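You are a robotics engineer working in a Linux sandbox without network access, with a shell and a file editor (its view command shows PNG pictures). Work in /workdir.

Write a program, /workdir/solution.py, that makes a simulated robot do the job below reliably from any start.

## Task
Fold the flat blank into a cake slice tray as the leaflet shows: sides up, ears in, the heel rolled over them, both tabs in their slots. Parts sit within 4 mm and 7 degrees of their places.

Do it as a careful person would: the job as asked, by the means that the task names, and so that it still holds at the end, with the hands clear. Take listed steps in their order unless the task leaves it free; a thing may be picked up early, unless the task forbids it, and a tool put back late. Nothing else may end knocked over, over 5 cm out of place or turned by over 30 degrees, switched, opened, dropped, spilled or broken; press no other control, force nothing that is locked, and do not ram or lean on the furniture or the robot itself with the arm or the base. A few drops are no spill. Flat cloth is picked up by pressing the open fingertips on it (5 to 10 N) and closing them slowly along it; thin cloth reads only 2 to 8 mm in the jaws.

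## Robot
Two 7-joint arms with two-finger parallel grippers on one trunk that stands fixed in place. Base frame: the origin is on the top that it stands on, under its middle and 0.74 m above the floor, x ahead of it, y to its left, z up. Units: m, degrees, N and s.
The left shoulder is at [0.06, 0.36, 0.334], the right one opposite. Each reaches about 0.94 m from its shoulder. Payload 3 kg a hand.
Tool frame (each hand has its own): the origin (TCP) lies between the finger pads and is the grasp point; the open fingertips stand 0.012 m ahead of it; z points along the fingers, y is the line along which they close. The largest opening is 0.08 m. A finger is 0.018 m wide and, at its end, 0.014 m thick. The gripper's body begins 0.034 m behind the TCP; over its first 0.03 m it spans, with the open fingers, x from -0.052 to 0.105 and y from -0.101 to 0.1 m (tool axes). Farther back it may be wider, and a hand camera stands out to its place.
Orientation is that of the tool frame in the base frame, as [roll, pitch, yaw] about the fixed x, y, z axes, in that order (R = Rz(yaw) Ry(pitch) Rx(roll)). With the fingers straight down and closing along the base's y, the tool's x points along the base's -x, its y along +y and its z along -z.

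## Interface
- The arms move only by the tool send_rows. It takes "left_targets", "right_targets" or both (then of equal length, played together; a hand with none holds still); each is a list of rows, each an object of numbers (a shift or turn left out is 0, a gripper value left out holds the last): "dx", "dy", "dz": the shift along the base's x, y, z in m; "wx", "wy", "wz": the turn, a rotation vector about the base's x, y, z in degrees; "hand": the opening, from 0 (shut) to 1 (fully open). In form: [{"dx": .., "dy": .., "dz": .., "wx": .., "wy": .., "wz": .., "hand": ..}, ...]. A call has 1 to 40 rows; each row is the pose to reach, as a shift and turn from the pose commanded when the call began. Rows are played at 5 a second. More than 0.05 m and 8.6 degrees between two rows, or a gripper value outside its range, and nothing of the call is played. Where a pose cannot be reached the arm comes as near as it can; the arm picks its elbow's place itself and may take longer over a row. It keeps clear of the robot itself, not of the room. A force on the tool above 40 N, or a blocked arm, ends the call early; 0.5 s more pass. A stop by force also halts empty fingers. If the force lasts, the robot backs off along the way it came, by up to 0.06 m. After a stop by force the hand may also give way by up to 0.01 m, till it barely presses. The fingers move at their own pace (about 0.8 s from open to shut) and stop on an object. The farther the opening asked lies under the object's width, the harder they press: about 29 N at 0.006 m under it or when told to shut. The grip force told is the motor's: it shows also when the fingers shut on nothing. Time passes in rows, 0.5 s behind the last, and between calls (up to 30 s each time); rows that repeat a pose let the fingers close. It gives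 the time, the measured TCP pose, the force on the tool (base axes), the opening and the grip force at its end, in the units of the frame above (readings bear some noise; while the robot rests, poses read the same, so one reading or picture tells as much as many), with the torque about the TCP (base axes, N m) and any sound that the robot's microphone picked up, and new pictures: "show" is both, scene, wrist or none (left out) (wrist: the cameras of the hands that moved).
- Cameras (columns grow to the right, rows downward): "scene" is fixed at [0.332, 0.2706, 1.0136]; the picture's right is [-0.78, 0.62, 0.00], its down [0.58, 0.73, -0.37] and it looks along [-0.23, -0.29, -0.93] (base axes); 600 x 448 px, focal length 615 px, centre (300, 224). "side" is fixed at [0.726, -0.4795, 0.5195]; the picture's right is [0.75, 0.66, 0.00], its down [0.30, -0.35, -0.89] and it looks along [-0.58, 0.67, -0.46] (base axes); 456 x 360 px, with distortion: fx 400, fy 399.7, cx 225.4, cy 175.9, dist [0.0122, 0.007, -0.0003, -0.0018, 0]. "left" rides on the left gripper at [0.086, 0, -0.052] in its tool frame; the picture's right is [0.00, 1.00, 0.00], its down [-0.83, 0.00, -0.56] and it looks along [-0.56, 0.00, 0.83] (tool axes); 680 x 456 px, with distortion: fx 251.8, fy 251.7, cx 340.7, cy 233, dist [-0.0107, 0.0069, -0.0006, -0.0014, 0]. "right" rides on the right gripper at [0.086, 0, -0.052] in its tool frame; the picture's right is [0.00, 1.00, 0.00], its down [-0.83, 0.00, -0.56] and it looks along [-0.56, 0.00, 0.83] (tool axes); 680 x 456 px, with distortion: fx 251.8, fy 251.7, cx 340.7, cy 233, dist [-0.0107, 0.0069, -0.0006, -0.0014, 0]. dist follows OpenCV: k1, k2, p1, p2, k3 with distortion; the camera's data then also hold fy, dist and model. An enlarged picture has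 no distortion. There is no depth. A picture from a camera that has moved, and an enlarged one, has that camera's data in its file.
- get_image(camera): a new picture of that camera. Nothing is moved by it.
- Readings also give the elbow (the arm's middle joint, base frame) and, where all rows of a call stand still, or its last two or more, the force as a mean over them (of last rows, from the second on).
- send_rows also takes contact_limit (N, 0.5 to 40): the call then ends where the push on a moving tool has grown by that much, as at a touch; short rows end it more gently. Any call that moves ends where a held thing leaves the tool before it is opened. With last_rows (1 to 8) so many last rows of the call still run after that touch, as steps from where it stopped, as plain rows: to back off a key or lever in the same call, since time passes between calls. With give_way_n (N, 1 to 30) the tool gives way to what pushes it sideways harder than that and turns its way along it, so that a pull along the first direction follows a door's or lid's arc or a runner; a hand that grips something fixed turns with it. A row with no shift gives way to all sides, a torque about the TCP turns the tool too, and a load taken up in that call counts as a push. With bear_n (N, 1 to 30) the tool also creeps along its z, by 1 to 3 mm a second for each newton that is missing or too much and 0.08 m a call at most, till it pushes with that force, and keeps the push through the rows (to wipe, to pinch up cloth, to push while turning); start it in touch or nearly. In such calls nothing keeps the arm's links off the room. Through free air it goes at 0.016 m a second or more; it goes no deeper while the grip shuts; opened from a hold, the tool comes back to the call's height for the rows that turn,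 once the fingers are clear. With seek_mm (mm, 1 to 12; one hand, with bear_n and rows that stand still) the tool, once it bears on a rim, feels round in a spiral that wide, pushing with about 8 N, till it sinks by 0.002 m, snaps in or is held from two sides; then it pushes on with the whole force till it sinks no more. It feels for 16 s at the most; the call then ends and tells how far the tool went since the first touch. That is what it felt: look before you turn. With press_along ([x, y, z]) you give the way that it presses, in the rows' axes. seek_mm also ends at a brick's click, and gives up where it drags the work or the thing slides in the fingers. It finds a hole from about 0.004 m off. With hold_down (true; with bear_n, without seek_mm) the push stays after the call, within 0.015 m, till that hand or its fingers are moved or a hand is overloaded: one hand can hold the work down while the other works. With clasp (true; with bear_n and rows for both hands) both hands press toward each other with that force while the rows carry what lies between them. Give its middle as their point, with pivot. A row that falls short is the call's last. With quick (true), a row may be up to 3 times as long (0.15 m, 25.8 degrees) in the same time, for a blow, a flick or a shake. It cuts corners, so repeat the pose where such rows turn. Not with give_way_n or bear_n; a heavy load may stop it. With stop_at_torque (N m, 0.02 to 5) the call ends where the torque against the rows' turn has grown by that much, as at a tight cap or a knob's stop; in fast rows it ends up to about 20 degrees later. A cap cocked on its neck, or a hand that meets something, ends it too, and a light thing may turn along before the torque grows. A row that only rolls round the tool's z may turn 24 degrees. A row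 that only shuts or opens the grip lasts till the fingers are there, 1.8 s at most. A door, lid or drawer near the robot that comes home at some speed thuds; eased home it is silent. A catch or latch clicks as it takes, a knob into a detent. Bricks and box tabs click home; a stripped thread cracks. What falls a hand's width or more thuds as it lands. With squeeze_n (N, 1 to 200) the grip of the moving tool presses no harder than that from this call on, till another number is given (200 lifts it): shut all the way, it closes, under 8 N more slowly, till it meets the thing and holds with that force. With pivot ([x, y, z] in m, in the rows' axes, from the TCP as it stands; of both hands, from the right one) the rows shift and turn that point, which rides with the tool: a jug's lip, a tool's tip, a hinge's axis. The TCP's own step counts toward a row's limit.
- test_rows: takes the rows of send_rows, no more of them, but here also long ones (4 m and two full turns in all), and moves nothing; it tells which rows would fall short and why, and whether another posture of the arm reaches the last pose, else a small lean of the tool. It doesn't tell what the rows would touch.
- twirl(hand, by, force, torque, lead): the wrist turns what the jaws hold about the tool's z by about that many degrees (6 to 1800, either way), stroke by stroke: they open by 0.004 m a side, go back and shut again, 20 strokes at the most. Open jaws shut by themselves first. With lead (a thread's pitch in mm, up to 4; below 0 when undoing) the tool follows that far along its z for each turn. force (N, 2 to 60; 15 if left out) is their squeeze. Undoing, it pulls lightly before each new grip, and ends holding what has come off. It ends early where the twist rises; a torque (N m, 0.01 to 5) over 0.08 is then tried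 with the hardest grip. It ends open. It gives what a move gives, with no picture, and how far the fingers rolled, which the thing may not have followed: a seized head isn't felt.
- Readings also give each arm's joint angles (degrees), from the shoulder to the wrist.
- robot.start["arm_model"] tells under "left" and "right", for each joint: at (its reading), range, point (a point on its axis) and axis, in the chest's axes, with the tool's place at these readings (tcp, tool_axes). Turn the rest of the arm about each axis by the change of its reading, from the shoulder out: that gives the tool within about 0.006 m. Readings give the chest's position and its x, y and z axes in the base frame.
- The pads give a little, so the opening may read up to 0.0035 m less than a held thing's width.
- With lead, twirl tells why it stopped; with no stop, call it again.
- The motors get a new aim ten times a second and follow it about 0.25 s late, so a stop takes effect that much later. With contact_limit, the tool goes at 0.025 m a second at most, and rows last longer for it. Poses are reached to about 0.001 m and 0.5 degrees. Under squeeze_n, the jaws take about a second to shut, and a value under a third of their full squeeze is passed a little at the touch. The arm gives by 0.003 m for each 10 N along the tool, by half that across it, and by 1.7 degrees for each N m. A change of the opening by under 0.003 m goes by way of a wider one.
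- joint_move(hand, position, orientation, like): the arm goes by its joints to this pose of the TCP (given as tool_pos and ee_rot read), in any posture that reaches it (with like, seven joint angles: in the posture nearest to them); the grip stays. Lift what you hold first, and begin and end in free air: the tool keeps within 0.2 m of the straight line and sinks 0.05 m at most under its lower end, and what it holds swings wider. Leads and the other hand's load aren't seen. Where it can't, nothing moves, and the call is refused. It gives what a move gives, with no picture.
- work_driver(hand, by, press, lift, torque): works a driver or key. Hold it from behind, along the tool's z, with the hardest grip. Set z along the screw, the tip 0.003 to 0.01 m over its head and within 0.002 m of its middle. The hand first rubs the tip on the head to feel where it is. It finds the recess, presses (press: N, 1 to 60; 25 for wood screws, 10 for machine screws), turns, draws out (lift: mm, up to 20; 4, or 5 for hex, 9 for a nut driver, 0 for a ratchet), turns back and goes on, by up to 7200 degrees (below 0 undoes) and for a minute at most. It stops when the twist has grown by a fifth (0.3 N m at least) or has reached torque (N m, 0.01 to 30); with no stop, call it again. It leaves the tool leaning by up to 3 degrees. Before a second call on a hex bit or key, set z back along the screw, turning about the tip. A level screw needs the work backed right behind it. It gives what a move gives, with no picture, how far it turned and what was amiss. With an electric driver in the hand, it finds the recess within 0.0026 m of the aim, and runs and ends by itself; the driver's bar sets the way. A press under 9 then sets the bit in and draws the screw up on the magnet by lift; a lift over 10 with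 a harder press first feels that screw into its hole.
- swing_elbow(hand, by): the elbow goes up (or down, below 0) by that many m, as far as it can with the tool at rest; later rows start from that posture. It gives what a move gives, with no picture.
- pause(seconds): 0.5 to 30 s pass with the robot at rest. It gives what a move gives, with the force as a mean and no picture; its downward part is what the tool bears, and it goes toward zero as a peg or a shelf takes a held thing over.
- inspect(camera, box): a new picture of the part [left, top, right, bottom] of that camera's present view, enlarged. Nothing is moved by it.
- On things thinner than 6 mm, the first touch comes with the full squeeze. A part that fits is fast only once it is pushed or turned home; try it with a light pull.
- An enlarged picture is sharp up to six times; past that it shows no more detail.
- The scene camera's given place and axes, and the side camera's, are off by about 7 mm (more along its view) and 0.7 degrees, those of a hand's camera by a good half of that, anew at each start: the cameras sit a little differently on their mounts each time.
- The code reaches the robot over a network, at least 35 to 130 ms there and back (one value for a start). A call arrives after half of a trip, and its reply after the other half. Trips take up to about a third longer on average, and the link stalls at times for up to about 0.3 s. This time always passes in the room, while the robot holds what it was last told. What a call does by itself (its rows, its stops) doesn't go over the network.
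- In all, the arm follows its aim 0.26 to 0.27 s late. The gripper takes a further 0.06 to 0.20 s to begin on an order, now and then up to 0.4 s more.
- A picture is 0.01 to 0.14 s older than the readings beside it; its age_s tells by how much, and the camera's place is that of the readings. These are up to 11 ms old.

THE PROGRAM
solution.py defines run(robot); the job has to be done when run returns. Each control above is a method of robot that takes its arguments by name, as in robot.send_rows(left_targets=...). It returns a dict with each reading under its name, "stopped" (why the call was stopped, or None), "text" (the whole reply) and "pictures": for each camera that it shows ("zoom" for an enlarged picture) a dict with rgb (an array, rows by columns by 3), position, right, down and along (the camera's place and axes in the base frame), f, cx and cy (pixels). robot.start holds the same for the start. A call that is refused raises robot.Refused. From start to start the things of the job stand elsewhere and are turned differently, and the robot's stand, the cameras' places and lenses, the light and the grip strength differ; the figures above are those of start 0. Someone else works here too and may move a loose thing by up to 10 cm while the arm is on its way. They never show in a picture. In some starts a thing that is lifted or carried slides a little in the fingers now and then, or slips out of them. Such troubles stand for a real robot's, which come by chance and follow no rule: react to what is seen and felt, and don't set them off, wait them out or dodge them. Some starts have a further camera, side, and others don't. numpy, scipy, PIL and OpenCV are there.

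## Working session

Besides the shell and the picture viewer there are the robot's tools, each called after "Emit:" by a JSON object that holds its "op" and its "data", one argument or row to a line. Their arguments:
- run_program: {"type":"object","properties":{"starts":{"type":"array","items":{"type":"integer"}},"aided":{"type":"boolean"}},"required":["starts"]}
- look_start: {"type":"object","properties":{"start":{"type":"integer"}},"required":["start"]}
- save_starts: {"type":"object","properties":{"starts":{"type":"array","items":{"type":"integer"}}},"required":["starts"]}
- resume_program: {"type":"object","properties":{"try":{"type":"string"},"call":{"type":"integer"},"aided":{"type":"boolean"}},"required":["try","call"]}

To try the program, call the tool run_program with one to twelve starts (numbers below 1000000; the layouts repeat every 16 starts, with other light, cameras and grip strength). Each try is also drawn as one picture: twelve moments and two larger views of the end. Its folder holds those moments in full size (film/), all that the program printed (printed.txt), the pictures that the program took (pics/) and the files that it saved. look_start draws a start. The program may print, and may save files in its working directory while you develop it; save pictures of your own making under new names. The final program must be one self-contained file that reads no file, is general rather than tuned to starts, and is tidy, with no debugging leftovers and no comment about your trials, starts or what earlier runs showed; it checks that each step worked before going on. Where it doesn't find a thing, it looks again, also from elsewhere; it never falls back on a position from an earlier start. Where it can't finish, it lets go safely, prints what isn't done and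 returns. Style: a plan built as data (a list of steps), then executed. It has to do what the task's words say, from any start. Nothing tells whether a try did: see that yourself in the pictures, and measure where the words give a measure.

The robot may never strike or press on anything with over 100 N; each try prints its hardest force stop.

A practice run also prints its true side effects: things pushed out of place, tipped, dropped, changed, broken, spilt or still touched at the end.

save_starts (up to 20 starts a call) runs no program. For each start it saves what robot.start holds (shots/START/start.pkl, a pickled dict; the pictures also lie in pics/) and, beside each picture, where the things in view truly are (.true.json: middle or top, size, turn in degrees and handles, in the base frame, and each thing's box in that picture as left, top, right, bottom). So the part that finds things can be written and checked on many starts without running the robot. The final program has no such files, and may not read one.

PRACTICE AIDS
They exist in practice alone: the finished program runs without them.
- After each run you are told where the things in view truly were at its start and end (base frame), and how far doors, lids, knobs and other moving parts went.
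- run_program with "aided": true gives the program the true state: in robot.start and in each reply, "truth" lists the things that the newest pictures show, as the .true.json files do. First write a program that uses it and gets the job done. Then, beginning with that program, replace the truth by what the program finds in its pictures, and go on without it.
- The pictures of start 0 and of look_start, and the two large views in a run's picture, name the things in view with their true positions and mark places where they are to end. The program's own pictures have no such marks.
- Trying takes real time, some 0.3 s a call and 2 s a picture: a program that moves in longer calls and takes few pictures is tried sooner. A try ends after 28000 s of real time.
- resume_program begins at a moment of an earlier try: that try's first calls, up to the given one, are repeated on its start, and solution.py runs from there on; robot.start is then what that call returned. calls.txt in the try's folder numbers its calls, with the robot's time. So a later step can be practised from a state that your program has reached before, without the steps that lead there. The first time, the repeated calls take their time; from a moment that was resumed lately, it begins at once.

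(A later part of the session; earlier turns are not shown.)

```bash
cd /workdir && cat src/f_plan.py src/g_rig.py
```

```text
# ---------------------------------------------------------------- planning

ENOUGH = .02        # ease: clearance in m, with 6 degrees to a joint's limit counting as 0.01; more than this gains nothing


def follow(room, hand, q, poses):
    """Joint angles (n, K, 7) from the postures q along the poses (n, K, 4, 4), and the least ease so far (0: failed)."""
    arm = room.arms[hand]
    track, ease = np.zeros(poses.shape[:2] + (7,)), np.zeros(poses.shape[:2])
    alive, least = np.arange(len(q)), np.full(len(q), ENOUGH)
    for k in range(poses.shape[1]):
        if not len(alive):
            break
        p, there = arm.solve(q, poses[alive, k])
        least = np.minimum(least, np.minimum(room.clear(arm.spheres(p), hand), (arm.margin(p) - 3) / 600))
        good = there & (np.abs(p - q).max(axis=1) < .6) & (least > 0)
        alive, q, least = alive[good], p[good], least[good]
        track[alive, k], ease[alive, k] = q, least
    return track, ease


def tracks(room, hand, frames, way):
    """All the ways in which the arm can follow a way given in each of the frames: frame's index, joint angles, ease."""
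    poses = frames[:, None] @ np.array(dense(way, .05, 20))
    free = np.flatnonzero(room.clear(placed(poses, HAND)).min(axis=1) > 0)
    owner, q = room.arms[hand].postures(poses[free, 0]) if len(free) else (free, np.zeros((0, 7)))
    track, ease = follow(room, hand, q, poses[free[owner]])
    done = ease[:, -1] > 0
    return free[owner][done], track[done], ease[done, -1]


def between_arms(room, hand, mine, others):
    """Least distance of the two arms for each pair of tracks; the ways themselves keep the hands apart."""
    A = room.arms[hand].spheres(mine)[:, None, :, None]
    B = room.arms[OTHER[hand]].spheres(others)[None, :, None]
    n = -len(HAND)
    return np.minimum(apart(A[..., :n, :], B), apart(A[..., n:, :], B[..., :n, :])).min(axis=(2, 3)) - .005


class Setup:
    """Which hand works at the tip, how the heel hand faces, both postures, and the place of the card."""

    def __init__(self, value, ease, frame, tip, facing, postures):
        self.value, self.ease, self.frame, self.facing, self.postures = value, ease, frame, facing, postures
        self.tip, self.heel = tip, OTHER[tip]


def best_setup(room, card, ways, frames, costs, now, gripping=None):
    """The easiest setup, less its cost, where the card lies (the first frame) or at another; None if there is none."""
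    def effort(hand, track):
        return np.abs(track[:, 0] - now[hand]).sum(axis=1) * 3e-4

    card_ease = np.minimum(room.clear(placed(frames, card.dots())), room.on_table(moved(frames, PANELS[0][0]))) + .008
    card_ease[0] += .015                            # the card lies there already
    order = np.array([i for i in np.argsort(costs) if card_ease[i] > .008], int)
    best = None
    for batch in np.array_split(order, len(order) // 150 + 1):
        if not len(batch) or best and best.value > ENOUGH - costs[batch[0]] - .003:
            break
        for tip, toward in (('left', 1), ('right', -1)):
            own = batch[frames[batch, 1, 0] * toward > -.4]
            at_tip, tip_track, tip_ease = tracks(room, tip, frames[own], ways(90)[0])
            tip_value = tip_ease - effort(tip, tip_track)
            if gripping == tip and len(frames) == 1:
                held, ease = follow(room, tip, now[tip][None], np.tile(frames @ TIP_GRIP, (1, tip_track.shape[1], 1, 1)))
                at_tip, tip_track = np.r_[at_tip, 0], np.r_[tip_track, held]
                tip_ease, tip_value = np.r_[tip_ease, ease[0, -1]], np.r_[tip_value - .006, ease[0, -1] or -1]
            at_tip, own = own[at_tip], own[np.unique(at_tip)]
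            for facing in (90, -90):
                at_heel, heel_track, heel_ease = tracks(room, OTHER[tip], frames[own], ways(facing)[1])
                at_heel, heel_value = own[at_heel], heel_ease - effort(OTHER[tip], heel_track)
                for i in np.unique(at_heel):
                    a, b = (np.flatnonzero(at == i)[np.argsort(-value[at == i])[:5]]
                            for at, value in ((at_tip, tip_value), (at_heel, heel_value)))
                    ease = np.minimum(np.minimum(tip_ease[a, None], heel_ease[b]), card_ease[i])
                    cost = (tip_ease - tip_value)[a, None] + (heel_ease - heel_value)[b] + costs[i]
                    if best and (ease - cost).max() <= best.value:
                        continue
                    ease = np.minimum(ease, between_arms(room, tip, tip_track[a, ::-2], heel_track[b, ::-2]))
                    m, n = np.unravel_index(np.where(ease > 0, ease - cost, -np.inf).argmax(), ease.shape)
                    if ease[m, n] > 0 and (not best or ease[m, n] - cost[m, n] > best.value):
                        best = Setup(ease[m, n] - cost[m, n], ease[m, n], frames[i], tip, facing,
                                     {tip: tip_track[a[m], 0], OTHER[tip]: heel_track[b[n], 0]})
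    return best


class Roads:
    """The ways along which the card can slide over the table, on a grid of places of its middle."""

    RANGES = np.arange(-.08, .45, .02), np.arange(-.3, .31, .02), np.arange(0, 360, 10)
    MIDDLE = np.array([.03, 0, 0])
    SWING = np.radians(.15)                         # m of way that a degree of turn counts as

    def __init__(self, room, card, spots):
        self.frames = flat(*grid(*self.RANGES).T) @ pose(-self.MIDDLE)
        gap = np.zeros(len(self.frames))
        for part in np.array_split(np.arange(len(gap)), 10):
            T = self.frames[part]
            S = placed(T, card.dots())
            hand = np.max([room.clear(placed(T @ spot, HAND)) for spot in spots], axis=0)
            gap[part] = np.min([room.clear(S) + .005, room.off_leaflet(S) * 3, hand, room.on_table(moved(T, PANELS[0][0])) + .01], axis=0)
        toll = 1 + (np.maximum(.022 - gap, 0) / .008) ** 2
        shape = [len(r) for r in self.RANGES]
        cell = grid(*map(np.arange, shape))
        edges = []
        for step in grid(*[(-1, 0, 1)] * 3)[14:]:
            a = np.flatnonzero(((cell + step >= 0) & (cell + step < shape))[:, :2].all(axis=1))
            b = np.ravel_multi_index((cell[a] + step).T, shape, mode='wrap')
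            edges.append((np.linalg.norm(step * [.02, .02, 10 * self.SWING]) * (toll[a] + toll[b]) / 2, a, b))
        length, a, b = map(np.concatenate, zip(*edges))
        self.graph = coo_matrix((length, (a, b)), shape=(len(gap),) * 2).tocsr()

    def way_length(self, A, B):
        turn = (yaw_of(A) - yaw_of(B) + 180) % 360 - 180
        return np.hypot(np.linalg.norm(moved(A - B, self.MIDDLE[None])[..., 0, :], axis=-1), turn * self.SWING)

    def costs(self, frame):
        """For each place, the cost of the way from frame, and the place before it on that way."""
        return dijkstra(self.graph, False, self.way_length(self.frames, frame).argmin(), True)

    def route(self, frame, goal):
        before, way = self.costs(goal)[1], [self.way_length(self.frames, frame).argmin()]
        while before[way[-1]] >= 0:
            way.append(before[way[-1]])
        return [frame, *self.frames[way[1:-1]], goal]


def joint_route(room, hand, start, goal, other):
    """Postures from start to goal between which the arm can go straight, clear of the room and of the other arm."""
    arm, others = room.arms[hand], room.arms[OTHER[hand]].spheres(other)
    S = arm.spheres(start)
    box = np.array([np.minimum(room.BOX[0], (S[:, :2] - S[:, 3:]).min(0)), np.maximum(room.BOX[1], (S[:, :2] + S[:, 3:]).max(0))])

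    def ease(q):
        S = arm.spheres(q)
        return np.min([room.clear(S, hand, box), apart(S, others) - .005, (S[..., 2] - S[..., 3]).min(-1) - .06], axis=0)

    def line(a, b):
        return np.linspace(a, b, int(np.abs(b - a).max() / .05) + 2)

    def advance(tree, toward):
        """Grows the tree toward a posture as far as it is free; True if it gets there."""
        nearest = min(tree, key=lambda way: np.abs(way[-1] - toward).sum())
        q = line(nearest[-1], toward)
        blocked = np.flatnonzero(ease(q) < need)
        if not len(blocked) or blocked[0] > 2:
            tree.append(nearest + [q[blocked[0] - 2 if len(blocked) else -1]])
        return not len(blocked)

    need, random = min(.012, ease(np.array([start, goal])).min() - .002), np.random.default_rng(0)
    trees, found = ([[start]], [[goal]]), []
    low, high = np.maximum(np.minimum(start, goal) - .9, arm.lo + .1), np.minimum(np.maximum(start, goal) + .9, arm.hi - .1)
    for i in range(1500):
        grown, rest = trees if i % 2 else trees[::-1]
        if i:
            advance(grown, random.uniform(low, high))
        if advance(rest, grown[-1][-1]):
            way = trees[0][-1] + trees[1][-1][-2::-1]
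            short = [0]
            while short[-1] < len(way) - 1:
                short.append(next((j for j in range(len(way) - 1, short[-1] + 1, -1)
                                   if ease(line(way[short[-1]], way[j])).min() >= need), short[-1] + 1))
            found.append([way[j] for j in short])
            if not i or len(found) == 4:
                break
            trees = [[start]], [[goal]]
    if not found:
        raise Trouble(f'the {hand} arm has no free way')
    return min(found, key=lambda way: np.abs(np.diff(way, axis=0)).sum())


# ---------------------------------------------------------------- the robot

class Rig:
    """The robot's controls, in terms of poses; every move is given from the pose that was last measured."""

    def __init__(self, robot):
        self.robot, self.now = robot, dict(robot.start)
        self.arms = {hand: Arm(self.now['arm_model'][hand], np.array(self.now['chest position']), hand) for hand in HANDS}
        self.mounts = {camera: np.zeros(6) for camera in self.now['pictures']}

    def call(self, control, **arguments):
        try:
            reply = getattr(self.robot, control)(**arguments)
        except self.robot.Refused as refusal:
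            raise Trouble(f'{control} was refused: {refusal}') from None
        self.now.update(reply)
        return reply

    def pose(self, hand):
        return pose(self.now[hand + '_tool_pos'], Rotation.from_euler('xyz', self.now[hand + '_ee_rot'], degrees=True).as_matrix())

    def joints(self, hand):
        return np.radians(self.now[hand + '_joint angles'])

    def force(self, hand):
        return np.array(self.now[hand + '_ft_force'])

    def gap(self, hand):
        return self.now[hand + '_finger_gap']

    def view(self, camera):
        return View(self.call('get_image', camera=camera)['pictures'][camera], self.mounts[camera])

    def play(self, hand, poses, gaps=None, **options):
        """One row for each pose; gives why the rows were stopped, if they were."""
        gaps = np.broadcast_to(np.nan if gaps is None else gaps, len(poses))
        for part in np.array_split(np.arange(len(poses)), (len(poses) + 39) // 40):
            here, rows = self.pose(hand), []
            for i in part:
                values = [*(poses[i] - here)[:3, 3], *np.degrees(turn_between(here, poses[i])), np.clip(gaps[i] / OPEN, 0, 1)]
                rows.append({name: float(x) for name, x in zip(('dx', 'dy', 'dz', 'wx', 'wy', 'wz', 'hand'), values) if not np.isnan(x)})
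            stopped = self.call('send_rows', **{hand + '_targets': rows}, **options)['stopped']
            if stopped:
                return stopped
        return None

    def go(self, hand, *poses, gap=None, step=.025, turn=6):
        """Straight through the poses; a stop by force is trouble, any other stop is passed over."""
        for _ in range(3):
            stopped = self.play(hand, dense([self.pose(hand), *poses], step, turn)[1:], gap)
            if not stopped:
                return
            if 'left the tool' not in stopped:
                break
        raise Trouble(f'the {hand} hand was stopped: {stopped}')

    def nudge(self, hand, by, **options):
        self.go(hand, shifted(self.pose(hand), by), **options)

    def jaws(self, hand, gap, **options):
        self.play(hand, [self.pose(hand)] * 5, gap, **options)

    def press(self, hand, force):
        """Pushes down, in small steps, till the hand bears that force."""
        for _ in range(12):
            missing = force - self.force(hand)[2]
            if missing < 2:
                return
            self.nudge(hand, -Z * min(.003, missing / 4000))
        raise Trouble(f'the {hand} hand finds nothing to press on')

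    def skim(self, hand, T):
        """Lowers the fingertips to a pose just over the table, within a few tenths of a mm of its height."""
        self.go(hand, shifted(T, .005 * Z))
        self.go(hand, shifted(T, .001 * Z))
        for _ in range(5):
            high = self.pose(hand)[2, 3] - T[2, 3]
            if abs(high) < .0003:
                break
            self.nudge(hand, -Z * high * .8)

    def touch(self, hand, way, force, farthest):
        """Creeps that way till the hand pushes with about that force."""
        start, idle = self.pose(hand)[:3, 3], self.force(hand)
        for _ in range(5):
            self.play(hand, [self.pose(hand)] * 6, bear_n=force, press_along=way.tolist())
            if (self.pose(hand)[:3, 3] - start) @ way > farthest:
                break
            if (idle - self.force(hand)) @ way > force / 2:
                return
        raise Trouble(f'the {hand} hand does not meet the edge of the card')

    def lift(self, hand, z=HOVER):
        if self.pose(hand)[2, 3] < z + TIP - .003:
            self.go(hand, raised(self.pose(hand), z))

    def travel(self, room, hand, goal):
        """Takes the arm to a posture through free air, in hops that are short enough to be nearly straight."""
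        arm = self.arms[hand]
        self.lift(hand)
        way = joint_route(room, hand, self.joints(hand), goal, self.joints(OTHER[hand]))
        for a, b in zip(way, way[1:]):
            for q in np.linspace(a, b, int(np.ceil(np.abs((b - a) * [1.3, 1.3, 1.3, 1.3, 1, 1, .6]).max() / 1.1)) + 1)[1:]:
                T = arm.place(q)
                reply = self.call('joint_move', hand=hand, position=T[:3, 3].tolist(), like=np.degrees(q).tolist(),
                                  orientation=Rotation.from_matrix(T[:3, :3]).as_euler('xyz', degrees=True).tolist())
                if reply['stopped'] or np.abs(self.joints(hand) - q).max() > .3:
                    raise Trouble(f'the {hand} arm did not get to its posture: {reply["stopped"]}')
```

```bash
cd /workdir && cat src/h_job.py dev/dbg.py
```

```text
# ---------------------------------------------------------------- the job

PLACE = [.01, .01, 4]                               # how far the card's place may be off before a look
KNOWN = 1e-3                                        # the doubt of a fold that has not been touched


class Job:
    def __init__(self, robot):
        self.rig = Rig(robot)
        self.room = Room(self.rig.arms)
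        self.card = Card([.2, 0, 0])
        self.loose = np.full(7, KNOWN)              # how far each fold may be off before a look
        self.gripping = None                        # the hand that pinches the sides at the tip
        self.setup = None

    # ------------------------------------------------------------ moving the arms

    def postures(self):
        return {hand: self.rig.joints(hand) for hand in HANDS}

    def park(self, hand):
        arm = self.rig.arms[hand]
        T = fingers(.42, np.sign(arm.points[0, 1]) * .36, .33, 180)
        self.let_go(hand)
        self.rig.travel(self.room, hand, arm.solve(np.radians([[0, -20, 0, 143, 0, 56, 0]]), T, 20)[0][0])

    def take_up(self, hand, track):
        """Takes the arm to the first posture of a track; the other arm makes room for the whole track if it has to."""
        other = OTHER[hand]
        self.let_go(hand)
        if apart(self.rig.arms[hand].spheres(track), self.rig.arms[other].spheres(self.rig.joints(other))).min() < .02:
            self.park(other)
        try:
            self.rig.travel(self.room, hand, track[0])
        except Trouble:
            self.park(other)
            self.rig.travel(self.room, hand, track[0])

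    def overlook(self, hand, height=.14, unlike=()):
        """Takes a hand to where its camera sees the whole card, facing otherwise than at the bearings in unlike."""
        middle = moved(self.card.frame, Roads.MIDDLE[None])[0]
        spots = grid(np.arange(-.09, .1, .03), np.arange(-.09, .1, .03), np.arange(0, 360, 30))
        frames = flat(*(spots + middle * [1, 1, 0]).T)
        owner, track, ease = tracks(self.room, hand, frames, [fingers(.03, 0, height, 0)])
        if not len(owner):
            raise Trouble(f'the {hand} hand cannot get over the card')
        value = ease - .15 * np.hypot(*spots[owner, :2].T) - .002 * np.abs(track[:, 0] - self.rig.joints(hand)).sum(axis=1)
        for bearing in unlike:
            value += 3e-4 * np.minimum(np.abs((spots[owner, 2] - bearing + 180) % 360 - 180), 90)
        self.take_up(hand, track[value.argmax()])

    # ------------------------------------------------------------ looking

    def fixed_views(self):
        return [self.rig.view(camera) for camera in self.rig.mounts if camera not in HANDS]

    def measure(self, views, place=PLACE):
        """Fits the card to the views and takes the result if they bear it out."""
        card, doubt, agrees = fit(views, self.card, np.r_[place, self.loose])
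        if agrees.sum() < .12 or stray(views, card) > .05 or max(doubt[:3] / [.001, .001, .6]) > 1:
            return False
        self.card, self.loose = card, np.minimum(self.loose, np.maximum(doubt[3:] * 4, 2))
        return True

    def seek(self, views):
        place, score = find_card(views, self.card)
        if score > .45:
            self.card.state[:3] = place
        return score > .45

    def look(self, hand):
        """Measures the card with a hand's camera; if it isn't where it was, it is sought with all cameras and from elsewhere."""
        views = [self.rig.view(hand)]
        if self.measure(views) or self.seek(views) and self.measure(views):
            return
        bearings = []
        for eye in (hand, OTHER[hand], hand):
            self.let_go(OTHER[eye])
            self.park(OTHER[eye])
            self.seek(self.fixed_views())
            self.overlook(eye, .17, bearings)
            bearings.append(yaw_of(self.rig.pose(eye)))
            views = [self.rig.view(eye)]
            if self.measure(views) or self.seek(views) and self.measure(views):
                raise Trouble('the card was not where it was expected')
        raise Trouble('the card is not to be seen')

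    def watch_leaflet(self, views):
        leaflet, score = find_leaflet(views)
        if score > .5:
            half, depth = Room.LEAFLET[:2]
            self.room.leaflet = leaflet
            self.room.note_on_table(moved(leaflet, np.array([[depth, half, 0], [depth, -half, 0]])))
        return score > .5

    def survey(self):
        """Finds the leaflet and the blank, from the fixed cameras and, failing that, from high over the table."""
        rig = self.rig
        views = self.fixed_views()
        for lookout in [(hand, facing) for facing in (180, 0) for hand in HANDS] + [None]:
            if self.watch_leaflet(views) & self.seek(views) or lookout is None:
                break
            hand, facing = lookout
            self.park(OTHER[hand])
            owner, track, ease = tracks(self.room, hand, flat(*grid([.2, .26], [-.06, 0, .06], [facing]).T), [fingers(0, 0, .31, 0)])
            self.take_up(hand, track[(ease - .002 * np.abs(track[:, 0] - rig.joints(hand)).sum(axis=1)).argmax()])
            views = self.fixed_views() + [rig.view(hand)]
        if not self.seek(views):
            raise Trouble('the blank is not to be seen')
        if self.room.leaflet is None:
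            self.room.leaflet = flat(1, 0, 0)

    def calibrate(self):
        """Looks at the flat blank from three sides with each hand, and so finds how all the cameras really sit."""
        rig, views = self.rig, []
        for hand in HANDS:
            bearings = []
            for height in (.19, .11, .14):
                self.overlook(hand, height, bearings)
                bearings.append(yaw_of(rig.pose(hand)))
                views.append(rig.view(hand))
                if len(views) == 1 and not self.seek(views):
                    self.survey()
                    raise Trouble('the blank was not where it was expected')
        fixed = self.fixed_views()
        mounts = list(rig.mounts.values())
        for mount in mounts:
            mount[:] = 0
        self.card = fit(views + fixed, self.card, np.r_[PLACE, self.loose], mounts, (20, 12, 7, 3, 2, 2))[0]
        if max(stray([view], self.card) for view in views) > .03 or not self.measure(views):
            self.survey()
            raise Trouble('the blank did not lie still')
        self.watch_leaflet(views + fixed)
        self.room.note_on_table(moved(self.card.frame, self.card.dots()[:, :3]))

    # ------------------------------------------------------------ moving the card

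    def grip(self, hand, press=0):
        """Pinches the sides upright at the tip, from the hover over the entry or from a loose grip."""
        rig = self.rig
        if self.gripping != hand:
            rig.go(hand, self.card.frame @ TIP_WAY[0], gap=OPEN)
            rig.go(hand, self.card.frame @ TIP_ENTRY)
            rig.go(hand, self.card.frame @ TIP_GRIP, step=.008)
            self.gripping = hand
            rig.jaws(hand, 0, squeeze_n=10)
            self.card.folds[:2], self.loose[:2] = 90, 3
            if not .009 < rig.gap(hand) < .026:
                raise Trouble(f'the sides are not between the fingers (gap {rig.gap(hand):.3f} m)')

    def let_go(self, hand):
        if self.gripping == hand:
            self.rig.lift(hand, .022)
            self.rig.jaws(hand, OPEN)
            self.rig.nudge(hand, self.card.frame[:3, 0] * .03)
            self.gripping = None
            self.card.folds[:2], self.loose[:2] = 65, 12
        self.rig.lift(hand)

    def leg(self, route, spots):
        """The hand and spot that can take the card farthest along the route: hand, spot, track and the frames passed."""
        frames, best = np.array(dense(route, .02, 8))[:16], None
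        for hand, (spot, grade) in itertools.product(HANDS, spots):
            way = np.r_[dense([frames[0] @ raised(spot), frames[0] @ spot], .04), frames[1:] @ spot]
            q = np.r_[self.rig.arms[hand].postures(way[:1])[1], self.rig.arms[hand].solve(self.rig.joints(hand)[None], way[0], 12)[0]]
            track, ease = follow(self.room, hand, q, np.broadcast_to(way, (len(q), *way.shape)))
            for t, e, reach in zip(track, ease, (ease > 0).sum(axis=1)):
                steps = reach - (len(way) - len(frames))
                value = grade * steps / len(frames) + 15 * e[reach - 1] - .02 * np.abs(t[0] - self.rig.joints(hand)).sum()
                if steps > 1 and (not best or value > best[0]):
                    best = value, hand, spot, t[:reach], frames[:steps]
        if not best:
            raise Trouble('no hand can move the card from where it lies')
        return best[1:]

    def drag(self, route):
        """Presses the open fingers on the flat blank and slides it some way along the route."""
        rig = self.rig
        hand, spot, track, frames = self.leg(route, DRAG_SPOTS)
        if np.abs(track[0] - rig.joints(hand)).max() > .3:
            self.take_up(hand, track)
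            self.look(hand)
        slip = self.card.frame @ np.linalg.inv(frames[0])
        if distance(self.card.frame, frames[0])[0] > .01:
            return
        rig.go(hand, slip @ frames[0] @ raised(spot, .03), slip @ frames[0] @ raised(spot, .004), gap=OPEN)
        rig.press(hand, 9)
        grasp = np.linalg.inv(self.card.frame) @ rig.pose(hand)
        rig.play(hand, dense([rig.pose(hand), *frames[1:] @ grasp], .003, 1.5)[1:], bear_n=10)
        self.card.put(rig.pose(hand) @ np.linalg.inv(grasp))
        rig.lift(hand)
        self.look(hand)

    def carry(self, route):
        """Slides the tray some way along the route by its tip."""
        rig, hand = self.rig, self.gripping
        frames = np.array(dense(route, .02, 8))
        if hand:
            way = frames @ TIP_GRIP
            track, ease = follow(self.room, hand, rig.joints(hand)[None], way[None])
            track, frames = track[0, ease[0] > 0], frames[ease[0] > 0]
        if not hand or len(frames) < 2:
            hand, _, track, frames = self.leg(route, [(TIP_GRIP, 1)])
            entry = follow(self.room, hand, track[:1], np.array([dense([frames[0] @ raised(TIP_GRIP), frames[0] @ TIP_WAY[0]])]))[0][0]
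            self.let_go(OTHER[hand])
            self.take_up(hand, np.r_[entry[-1:] if entry[-1].any() else track[:1], track])
            self.look(hand)
            self.grip(hand)
        other = OTHER[hand]
        if apart(rig.arms[hand].spheres(track), rig.arms[other].spheres(rig.joints(other))).min() < .02:
            self.park(other)
        grasp = np.linalg.inv(self.card.frame) @ raised(rig.pose(hand), .0195)
        rig.go(hand, *frames @ grasp, step=.012, turn=3)
        self.card.put(rig.pose(hand) @ np.linalg.inv(grasp))

    def arrange(self, ways):
        """Moves the card to a place where both hands can work along these ways, and takes the arms there."""
        def here():
            return best_setup(self.room, self.card, ways, self.card.frame[None], np.zeros(1), self.postures(), self.gripping)

        rig, setup = self.rig, here()
        if not setup or setup.ease < .012:
            by_tip = self.card.folds[:2].min() > 40
            roads = Roads(self.room, self.card, [TIP_GRIP] if by_tip else [spot for spot, grade in DRAG_SPOTS if grade == 1])
            costs = np.r_[0, .002 + roads.costs(self.card.frame)[0] * (.015 if by_tip else .02)]
            goal = best_setup(self.room, self.card, ways, np.r_[self.card.frame[None], roads.frames], costs, self.postures())
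            if not goal:
                raise Trouble('there is no place where both hands can work')
            for _ in range(20):
                left = roads.way_length(self.card.frame, goal.frame)
                setup = here() if left < .06 else None
                if setup and (setup.ease > goal.ease - .003 or left < .006):
                    break
                (self.carry if by_tip else self.drag)(roads.route(self.card.frame, goal.frame))
            if not setup:
                raise Trouble('the card does not get to its place')
        self.setup = setup
        keeps = self.gripping == setup.tip and np.abs(setup.postures[setup.tip] - rig.joints(setup.tip)).max() < .1
        self.let_go(setup.heel)
        if not keeps:
            self.take_up(setup.tip, setup.postures[setup.tip][None])
        rig.travel(self.room, setup.heel, setup.postures[setup.heel])
        self.look(setup.heel)
        if distance(self.card.frame, setup.frame)[0] > .012 or distance(self.card.frame, setup.frame)[1] > 6:
            raise Trouble('the card is not where the hands expect it')

    # ------------------------------------------------------------ folding

    def pick_up_edge(self, hand, crease, facing, width, radius):
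        """Lifts a flat panel by the friction of a finger's back on its edge, far enough to stay up a little."""
        rig, inward = self.rig, crease[:3, 0]
        start = crease @ knuckle(-width - .005, .0005, facing)
        rig.go(hand, raised(start, .075), gap=0)
        rig.skim(hand, start)
        rig.touch(hand, inward, 4.5, .011)
        for first, last, lean in ((0, 26, 0), (26, 54, 33)):
            t, here = np.radians(np.linspace(first, last, 23)), rig.pose(hand)
            arc = radius * (np.outer(np.cos(t[0]) - np.cos(t), inward) + np.outer(np.sin(t) - np.sin(t[0]), Z))
            way = inward * np.cos(np.radians(lean)) - Z * np.sin(np.radians(lean))
            rig.play(hand, [shifted(here, d) for d in arc[1:]], bear_n=4.5, press_along=way.tolist())
        rig.nudge(hand, -inward * .012 + Z * .004, step=.004)
        rig.go(hand, crease @ knuckle(-width - .008, .05, facing), step=.008)

    def fold_side(self, k):
        """Creases a side past upright, so that it stays up."""
        rig, i = self.rig, (1 - k) // 2
        if k == 1 or not self.setup:
            self.arrange(sides_ways)
        tip, heel = self.setup.tip, self.setup.heel
        hold = self.card.frame @ hold_pose(k, self.setup.facing)
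        rig.go(heel, raised(hold), raised(hold, .004), gap=OPEN)
        rig.press(heel, 24)
        crease = self.card.frame @ side_crease(k)
        rig.go(tip, raised(crease @ knuckle(-WALL - .005, 0, 90 * k)), gap=0)
        self.look(tip)
        if distance(self.card.frame @ hold_pose(k, self.setup.facing), hold)[0] > .005:
            raise Trouble('the blank has moved')
        crease = self.card.frame @ side_crease(k)
        if self.card.folds[i] < 14:
            self.pick_up_edge(tip, crease, 90 * k, WALL, WALL)
            self.card.folds[i], self.loose[i] = 20, 15
            self.look(heel)
            if self.card.folds[i] < 14:
                raise Trouble('the side did not come up')
        rest = np.radians(self.card.folds[i])
        low = max(WALL * np.sin(rest) - .013, .003)
        rig.go(tip, crease @ knuckle(-WALL * np.cos(rest) - .006, low, 90 * k), step=.01)
        t = np.linspace(rest, np.radians(70), 12)
        arc = np.c_[-WALL * np.cos(t) - .001, np.linspace(low - WALL * np.sin(rest), -.008, len(t)) + WALL * np.sin(t)]
        rig.go(tip, *(crease @ knuckle(u, z, 90 * k) for u, z in [*arc, (0, .047), (.012, .045), (.02, .042)]), step=.003)
        rig.go(tip, *(crease @ knuckle(u, z, 90 * k) for u, z in ((0, .047), (-.045, .05), (-.05, HOVER))), step=.01)
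        rig.lift(heel)
        self.card.folds[i], self.loose[i] = 60, 15
        self.look(heel)
        if self.card.folds[i] < 45:
            raise Trouble('the side does not stay up')


PLAN = [('find the blank and the leaflet', Job.survey),
        ('measure the blank and the cameras', Job.calibrate),
        ('fold the left side up', lambda job: job.fold_side(1)),
        ('fold the right side up', lambda job: job.fold_side(-1))]


def run(robot):
    job = Job(robot)
    for name, step in PLAN:
        print('==', name)
        step(job)


# ---- dev
import time as _t
np.set_printoptions(precision=3, suppress=True, linewidth=200)
_S = dict(n=0, truth={}, t0=_t.time(), job=None, verbose=1)
_call = Rig.call
def _short(n): return ''.join(w[0] for w in n[17:].split()).upper()
def _dcall(self, control, **a):
    r = _call(self, control, **a); _S['n'] += 1
    for t in r.get('truth') or []: _S['truth'][t['name']] = t
    hand = a.get('hand') or next((h for h in HANDS if h + '_targets' in a), None)
    if hand and (_S['verbose'] or r['stopped']):
        B = _S['job'].card.frame; M = np.linalg.inv(B) @ self.pose(hand); p = (M[:3, 3] + TIP * M[:3, 2]) * 1000; F = B[:3, :3].T @ self.force(hand)
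        s = f"  [{_S['n']}] {control[:4]} {hand[0]} n{len(a.get(hand + '_targets', []))}{' bear' if 'bear_n' in a else ''} p {p[0]:.1f} {p[1]:.1f} {p[2]:.1f} F {F[0]:.1f} {F[1]:.1f} {F[2]:.1f} g {self.gap(hand) * 1000:.1f}"
        if control == 'joint_move': s += f" q {np.degrees(self.joints(hand)).round().astype(int).tolist()} dq {np.abs(np.degrees(self.joints(hand)) - a['like']).max():.0f}"
        extra = [l for l in r['text'].split('\n') if l.strip() and not l.startswith(('left_', 'right_', 'time', 'chest', 'right joints', 'left joints', 'head pan', 'stops so far', 'stopped in'))]
        print(s + (f" STOP {r['stopped']}" if r['stopped'] else '') + (f' TEXT {extra}' if extra else ''))
    return r
Rig.call = _dcall
def _true():
    T = _S['truth']; t = T.get('cake slice blank')
    if not t: return None
    B = flat(*t['centre'][:2], t['yaw'] + 90) @ pose([-.0875, 0, 0])
    return B, np.array([T.get('cake slice blank ' + f, {}).get('now', np.nan) for f in FOLDS]), t['tilt']
_fit = fit
def fit(views, card, doubt, *a, **k):
    c, left, ag = _fit(views, card, doubt, *a, **k); tr = _true()
    s = f"[{_S['n']}] fit {c.state[0]:.4f} {c.state[1]:.4f} {c.state[2]:.1f} moved {(np.linalg.inv(card.frame) @ c.frame)[:2, 3] * 1000} {c.state[2] - card.state[2]:.1f} folds {c.folds.round().astype(int)} agree {ag.sum():.2f} stray {stray(views, c):.2f} doubt {left[0] * 1000:.1f} {left[1] * 1000:.1f} {left[2]:.1f}"
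    if tr:
        E = np.linalg.inv(tr[0] @ pose([.0875, 0, 0])) @ c.frame @ pose([.0875, 0, 0]); s += f" | err {E[0, 3] * 1000:.1f} {E[1, 3] * 1000:.1f} {yaw_of(E):.1f} true {np.nan_to_num(tr[1], nan=-99).round().astype(int)}" + (f' tilt {tr[2]}' if tr[2] else '')
    print(s.replace('  ', ' ').replace('  ', ' '))
    if a: print('   mounts', {n: (m * [1000, 1000, 1000, 1, 1, 1]).round(2).tolist() for n, m in _S['job'].rig.mounts.items()})
    return c, left, ag
_best = best_setup
def best_setup(room, card, ways, frames, *a):
    s = _best(room, card, ways, frames, *a)
    print(f"[{_S['n']}] setup {ways.__name__} of {len(frames)}:", s and f"ease {s.ease * 1000:.0f} val {s.value * 1000:.0f} {s.frame[:2, 3]} {yaw_of(s.frame):.0f} tip {s.tip} {s.facing} " + str([np.degrees(q).round().astype(int).tolist() for q in s.postures.values()]), f"t {_t.time() - _S['t0']:.0f}")
    return s
_leaf = find_leaflet
def find_leaflet(views):
    T, s = _leaf(views); print(f"[{_S['n']}] leaflet {T[:2, 3]} {yaw_of(T):.0f} score {s:.2f}"); return T, s
_fc = find_card
def find_card(views, card):
    p, s = _fc(views, card); print(f"[{_S['n']}] find_card {p} score {s:.2f}"); return p, s
_leg = Job.leg
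def _dleg(self, route, spots):
    r = _leg(self, route, spots); print(f"[{_S['n']}] leg {r[0]} u {r[1][0, 3]:.3f} f {yaw_of(r[1]):.0f} steps {len(r[3])} to {r[3][-1][:2, 3]} {yaw_of(r[3][-1]):.0f} q {np.degrees(r[2][0]).round().astype(int).tolist()}"); return r
Job.leg = _dleg
_init = Job.__init__
def _dinit(self, robot):
    _S['job'] = self; _init(self, robot)
Job.__init__ = _dinit
```

```bash
cd /workdir && cat dev/e10.py dev/e14.py dev/e15.py dev/e16.py dev/e17.py dev/e20.py dev/x.py
```

```text
def run(robot):
    b=Bot(robot);H,T='right','left'
    B=pose([.1425,-.0354,0],rot([0,0,1],29))
    b.go(T,B@Tp(.21,0,.15),gap=0)
    for k in(1,-1):
        b.go(H,B@Hp(-.01,-k*.018,.008));b.go(H,B@Hp(-.01,-k*.018,-.0055,roll=.5),step=.002);b.st('press',H,B)
        n=np.array([np.sin(HA),k*np.cos(HA),0]);a=np.array([-np.cos(HA),k*np.sin(HA),0]);O=np.array([.175,0,0])+a*.02
        P=lambda r,z:B@Tp(*(O+n*(r+.014)+[0,0,z]),yaw=-k*17.3)
        S=B@pose(O,np.column_stack([np.cross(n,[0,0,1]),n,[0,0,1]]))
        N=B[:3,:3]@n
        b.go(T,P(.07,.08),P(.065,.006));down_to(b,T,P(.065,.0005));b.st('down',T,S)
        kw=dict(bear_n=5,press_along=[float(x) for x in -N])
        b.play({T:[b.cmd[T]]*8},**kw);b.st('touch',T,S)
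        ts=np.radians(np.linspace(0,42,41))
        for i in range(0,40,20):
            C=b.cmd[T];t0=ts[i]
            b.play({T:[shifted(C,N*.06*(np.cos(t)-np.cos(t0))+[0,0,.06*(np.sin(t)-np.sin(t0))]) for t in ts[i+1:i+21]]},**kw);b.st('lift',T,S);b.ang('','left')
        b.go(T,P(.034,.043),P(.02,.046),P(0,.046),step=.004);b.st('arc',T,S);b.ang('','left')
        b.go(T,P(-.016,.044),step=.004);b.st('arc',T,S);b.ang('','left')
        b.go(T,P(.04,.046),P(.04,.08),step=.01);b.ang('','left')
        b.go(H,shifted(b.cmd[H],[0,0,.012]))
    b.go(H,B@Hp(-.02,0,.008));b.go(H,B@Hp(-.02,0,-.002,roll=.5),step=.002)
    b.go(T,B@Tp(.21,0,.08),B@Tp(.21,0,.018),gap=.08);b.go(T,B@Tp(.155,0,.018),step=.008);b.st('in',T,B);b.ang('','left')
    b.zoom_at('left',B@[.13,0,0.03,1],.2)
    for g in(.05,.036,.03,.026,.022):
        b.play({T:[b.cmd[T]]*3},{T:g});b.st('close',T,B);b.ang('','left')
    b.zoom_at('left',B@[.13,0,0.03,1],.2)
def run(robot):
    b=Bot(robot);H,T='right','left';A=arms(S12)
    B=blank(b,'left');G=pose([.28,.035,0],rot([0,0,1],70))
    b.go(T,B@Tp(.165,0,.0195),step=.008)
    b.play({T:[b.cmd[T]]*6},{T:0},squeeze_n=10);b.st('grip',T,B);B=blank(b,'left')
    b.go(H,shifted(b.cmd[H],[0,0,.1]))
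    M=np.linalg.inv(B)@b.cmd[T]
    b.go(T,G@M,step=.015,turn=3);b.st('carried',T,G)
    for i in range(8):
        b.go(T,shifted(b.cmd[T],[0,0,-.0015]));b.st('press',T,G)
        if b.last[T+'_ft_force'][2]>14:break
    B=blank(b,'left');print(np.linalg.inv(G)@B)
    keys=[G@Hp(*k) for k in((-.05,0,.12),(-.075,.085,.04),(-.02,.02,.04),(-.075,-.085,.04),(-.02,-.02,.04),(-.145,0,.03),(-.145,0,0),(-.1,0,.08),(-.03,0,.09),(0,0,.065),(.003,0,.016))]
    q=choose(A[H],keys,np.radians(b.last[H+'_joint angles']))
    b.jm(H,keys[0],q)
    for k in(1,-1):
        P=[B@p for p in ear_path(k,np.arange(-15,172,6))]
        b.go(H,shifted(P[0],[0,0,.035]),P[0])
        b.play({H:P});b.st('ear',None,B);b.ang('','right')
        b.play({H:P[:14:-2]});b.go(H,shifted(b.cmd[H],[0,0,.035]));B=blank(b,'right')
    U=B[:3,0]
    C=lambda u,z,v=.012:B@Hp(u-.014,v,z)
    b.go(H,C(-.128,.08),C(-.128,.006),gap=0);down_to(b,H,C(-.128,.0005));b.st('down',H,B)
    kw=dict(bear_n=4,press_along=[float(x) for x in U])
    for i in range(4):
        b.play({H:[b.cmd[H]]*8},**kw);b.st('touch',H,B)
        if -np.dot(b.last[H+'_ft_force'],U)>2:break
    b.ang('','right')
    ts=np.radians(np.linspace(0,42,41));r=.07
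    for i in range(0,40,20):
        D=b.cmd[H];t0=ts[i]
        b.play({H:[shifted(D,-U*r*(np.cos(t)-np.cos(t0))+[0,0,r*(np.sin(t)-np.sin(t0))]) for t in ts[i+1:i+21]]},**kw);b.st('lift',H,B);b.ang('','right')
    for w in((-.085,.06,.012),(-.065,.078,.006),(-.04,.09,0),(-.02,.095,0),(0,.095,0),(.015,.095,0)):
        b.go(H,C(*w),step=.004);b.st('push',H,B);b.ang('','right')
    b.zoom_at('scene',B@[.03,0,0.03,1],.3)
def run(robot):
    b=Bot(robot);H,T='right','left'
    press(b,T,15);b.st('press',T)
    B=blank(b,'right');U=B[:3,0]
    C=lambda u,z,v=.012:B@Hp(u-.014,v,z)
    b.go(H,C(-.128,.007))
    touch(b,H,U,3);b.st('touch',H,B);b.ang('','right')
    for w in ((-.114,.019),(-.104,.034),(-.092,.046),(-.081,.055),(-.065,.070,.008),(-.049,.081,.004),(-.025,.092,0),(0,.095,0),(.017,.093,0)):
        b.go(H,C(*w),step=.003);b.upd(robot.pause(seconds=1));b.st('push',H,B);b.ang('','right')
    b.zoom_at('scene',B@[.03,0,0.03,1],.3)
def F1(B,u,z,v=0,gap=0,roll=0):
    R=Hp(0,0,0,roll=-roll);c=R[:3,:3]@[0,-(gap/2+.014),TIP]
    return B@pose(np.array([u,v,z])-c,R[:3,:3])
def run(robot):
    b=Bot(robot);H,T='right','left'
    B=blank(b,'right');U=B[:3,0]
    def mv(*W,step=.003):
        nonlocal w0
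        P=[];G=[]
        for w in W:
            w=np.array(w,float);n=int(max(1,np.ceil(max(np.abs(w-w0)/[step,step,step,.008,3]))))
            for i in range(1,n+1):
                x=w0+(w-w0)*i/n;P.append(F1(B,*x));G.append(x[3])
            w0=w
        r=b.play({H:P},{H:G});b.st('push',H,B);b.ang('','right')
        assert not r['stopped']
    pol=lambda t,r=.084:(-r*np.cos(np.radians(t)),r*np.sin(np.radians(t)))
    w0=np.array((*pol(113),0,.06,15))
    T0=b.meas(T)
    while b.go(T,shifted(T0,[0,0,.013]))['stopped']:pass
    b.st('up',T,B);b.ang('','right')
    b.play({T:[b.cmd[T]]*6},{T:0},squeeze_n=12);b.st('close',T,B);b.ang('','right')
    press(b,T,12);b.st('press',T,B);B=blank(b,'right')
    b.zoom_at('scene',B@[.03,0,0.03,1],.3)
    mv((.043,.073,0,.05,15))
    mv((.046,.069,0,.037,15))
    mv((.044,.058,0,.034,15))
    mv((.040,.046,0,.029,10))
    mv((.034,.036,0,.023,5))
    mv((.028,.028,0,.016,0))
    b.zoom_at('scene',B@[.03,0,0.03,1],.3)
def run(robot):
    b=Bot(robot);H,T='right','left'
    B=blank(b,'right')
    for u,z,g in((.0045,.024,.013),(.003,.022,.009),(.002,.022,.005),(.002,.022,.0)):
        r=b.play({H:[B@Hp(u,0,z)]*4},{H:g});b.st('pinch',H,B);b.ang('','right')
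    b.zoom_at('right',B@[.0,0,0.02,1],.12)
    b.play({H:[b.cmd[H]]*4},{H:.03});b.ang('open','right')
    while b.go(H,B@Hp(0,0,.09))['stopped']:pass
    b.ang('up','right')
    b.play({T:[b.cmd[T]]*4},{T:.06});b.ang('T open','right')
    while b.go(T,B@Tp(.17,0,.1))['stopped']:pass
    b.upd(robot.pause(seconds=5));b.ang('end','right')
    b.zoom_at('left',B@[.02,0,0.02,1],.15)
    b.zoom_at('right',B@[.02,0,0.02,1],.15)
def run(robot):
    job=Job(robot);rig=job.rig;job.survey();_S['verbose']=0
    global fit;fit=_fit
    h='right';spot=fingers(.005,0,THICK,0)
    _,tr,e=tracks(job.room,h,job.card.frame[None],[raised(spot),spot])
    job.take_up(h,tr[np.abs(tr[:,0]-np.radians([60,10,10,150,0,20,-60])).sum(1).argmin()]);job.look(h)
    home=job.card.frame.copy()
    def drag(goal,N,mode,pitch,step,gap=OPEN):
        B=job.card.frame;sp=B@fingers(.005,0,THICK+.009*abs(np.sin(np.radians(pitch))),0,pitch)
        rig.go(h,shifted(sp,.02*Z),shifted(sp,.002*Z),gap=gap)
        for i in range(10):
            m=N-rig.force(h)[2]
            if m<1:break
            rig.nudge(h,-Z*min(.002,m/4000))
        f0=rig.force(h)[2];g=np.linalg.inv(B)@rig.pose(h)
        way=dense([rig.pose(h),goal@g],step,step*500)[1:]
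        kw=dict(bear_n=N,press_along=[0,0,-1]) if mode=='bear' else {}
        a={h+'_targets':None}
        st=rig.play(h,way,**kw);f1=rig.force(h)[2];M=rig.pose(h)@np.linalg.inv(g)
        job.card.put(M);rig.go(h,job.card.frame@raised(spot));job.look(h);C=job.card.frame
        d=(M-B)[:2,3];c=(C-B)[:2,3]
        print(f"R N{N} {mode} pitch {pitch} step {step*1000} f {f0:.0f}>{f1:.0f} hand {(d*1000).round()} {yaw_of(M)-yaw_of(B):.0f} card {c@d/(d@d):.2f} {yaw_of(C)-yaw_of(B):.0f}",'STOP '+st[8:18] if st else '')
    a=shifted(home,[-.055,0,0]);b=shifted(home,[-.055,-.05,0])@flat(0,0,-22)
    for N,mode,pitch,step in [(3,'bear',0,.003),(3,'pos',0,.003),(5,'pos',0,.003),(5,'pos',0,.008),(5,'bear',15,.003),(5,'pos',15,.003),(5,'pos',-15,.003),(10,'pos',0,.0015),(10,'pos',15,.003)]:
        for G in(a,b,a,home): drag(G,N,mode,pitch,step)
def arms(S): return {h:Arm(S['arm_model'][h],np.array(S['chest position']),-1 if h=='left' else 1) for h in HANDS}
def dense(Ts,step=0.03,turn=8):
    P=[Ts[0]]
    for A,B in zip(Ts,Ts[1:]):
        d,a=dist(A,B);n=max(1,int(np.ceil(max(d/step,a/turn))));P+=[lerp(A,B,(i+1)/n) for i in range(n)]
    return P
TIP=0.0122
def Hp(u,v,z,s=-1,roll=0,yaw=0,pitch=0):
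    R=rot([0,0,1],yaw)@rot([1,0,0],pitch)@rot([0,1,0],roll)@frame([0,0,-1],[s,0,0]);return pose(np.array([u,v,z])-R[:,2]*TIP,R)
def Tp(u,v,z,pitch=0,yaw=0,roll=0):
    R=rot([0,0,1],yaw)@rot([1,0,0],roll)@rot([0,1,0],pitch)@frame([0,0,-1],[0,-1,0]);return pose(np.array([u,v,z])-R[:,2]*TIP,R)
def back(a,q,path):
    tr,m=a.follow(np.radians([q]),dense(path));return np.degrees(tr[0,-1]),m[0]
def blank(b,cam='scene'):
    r=b.ang('',cam);return true_blank(r['truth'])
def room(a,q):
    s=a.spheres(q);r=s[...,3]
    c=np.minimum(0.56-(abs(s[...,1])+r).max(-1),(s[...,0]-r).min(-1)+0.18)
    return np.minimum(np.minimum(c,apart(s,POLE)),apart(s[...,a.link>=5,:],a.stand))
def choose(a,path,q0):
    path=dense(path);q=a.postures(path[0],800);tr,m=a.follow(q,path);best=[]
    for t,mm in zip(tr,m):
        if mm<4: continue
        c=room(a,t).min();c2=room(a,np.linspace(q0,t[0],20)).min()
        best.append((min(mm,12,c*600,c2*600)-abs(t[0]-q0).sum()*.5,mm,c,c2,t))
    b=max(best,key=lambda b:b[0]);print('posture',np.round(b[:4],3),np.degrees(b[4][[0,-1]]).round().tolist());return np.degrees(b[4][0])
def heel_keys(s=-1): return [Hp(*k,s) for k in((.02,0,0),(.02,0,.08),(-.08,.08,.04),(-.02,.02,.04),(-.08,-.08,.04),(-.02,-.02,.04),(-.15,0,.03),(-.15,0,0),(-.1,0,.08),(-.03,0,.09),(0,0,.065),(.003,0,.016))]
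HA=np.radians(17.3)
def settle(b,h,T,n=2):
    """correct the commanded pose till the measured one is T"""
    for i in range(n):
        e=T[:3,3]-b.meas(h)[:3,3]
        if np.abs(e).max()<.0003:break
        b.go(h,shifted(b.cmd[h],e))
    return b.cmd[h][:3,3]-T[:3,3]
def hover(b,h,T,n=5):
    """bring the measured pose to T from above"""
    b.go(h,shifted(T,[0,0,.0015]),step=.004)
    for i in range(n):
        e=T[:3,3]-b.meas(h)[:3,3]
        if abs(e[2])<.00025 and i:break
        b.go(h,shifted(b.cmd[h],e*[1,1,.8]))
    return b.cmd[h][:3,3]-T[:3,3]
def down_to(b,h,T):
    b.go(h,shifted(T,[0,0,.0008]),step=.004)
    for i in range(4):
        e=b.meas(h)[2,3]-T[2,3]
        if e<.0004:break
        b.go(h,shifted(b.cmd[h],[0,0,-e*.8]))
def pick_edge(b,h,n,N,rise,tag=''):
    kw=dict(bear_n=N,press_along=[float(x) for x in -n])
    b.play({h:[b.cmd[h]]*8},**kw);z=b.meas(h)[2,3]-TIP;M=b.meas(h)
    D=shifted(b.cmd[h],[0,0,-z-.0006]);b.play({h:[D,D,D]+b.line(D,shifted(D,[0,0,.006]),.001)+b.line(shifted(D,[0,0,.006]),shifted(D,[0,0,rise]),.0016)},**kw)
    print(tag,'touch z',round(z*1000,1),'moved in',round((M[:3,3]-b.meas(h)[:3,3])@n*1000,1),'z',round((b.meas(h)[2,3]-TIP)*1000,1),'F',np.round(b.last[h+'_ft_force'],1))
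def ear_path(k,phis,rho=.03,z=.042):
    out=[]
    for f in phis:
        t=np.radians(162.7+f);d=np.array([np.cos(t),np.sin(t)]);n=np.array([-d[1],d[0]])
        c=np.array([0,.056])+rho*d-(np.abs(n)@[.006,.008]+.002)*n
        out.append(Hp(c[0]-.047,k*c[1],z))
    return out
def touch(b,h,n,N=4):
    for i in range(4):
        b.play({h:[b.cmd[h]]*8},bear_n=N,press_along=[float(x) for x in n])
        if -np.dot(b.last[h+'_ft_force'],n)>N/2:return True
def swing(b,h,n,r,a0,a1,N,rows=20):
    ts=np.radians(np.linspace(a0,a1,rows+1));D=b.cmd[h];m=np.radians(a0*.75+a1*.25) if a0>0 else 0
    b.play({h:[shifted(D,-n*r*(np.cos(t)-np.cos(ts[0]))+[0,0,r*(np.sin(t)-np.sin(ts[0]))]) for t in ts[1:]]},bear_n=N,press_along=[float(x) for x in n*np.cos(m)-[0,0,np.sin(m)]])
def press(b,h,N):
    for i in range(10):
        f=b.last[h+'_ft_force'][2]
        if f>N-2:break
        b.go(h,shifted(b.cmd[h],[0,0,-min(.003,(N-f)/4000)]))
```

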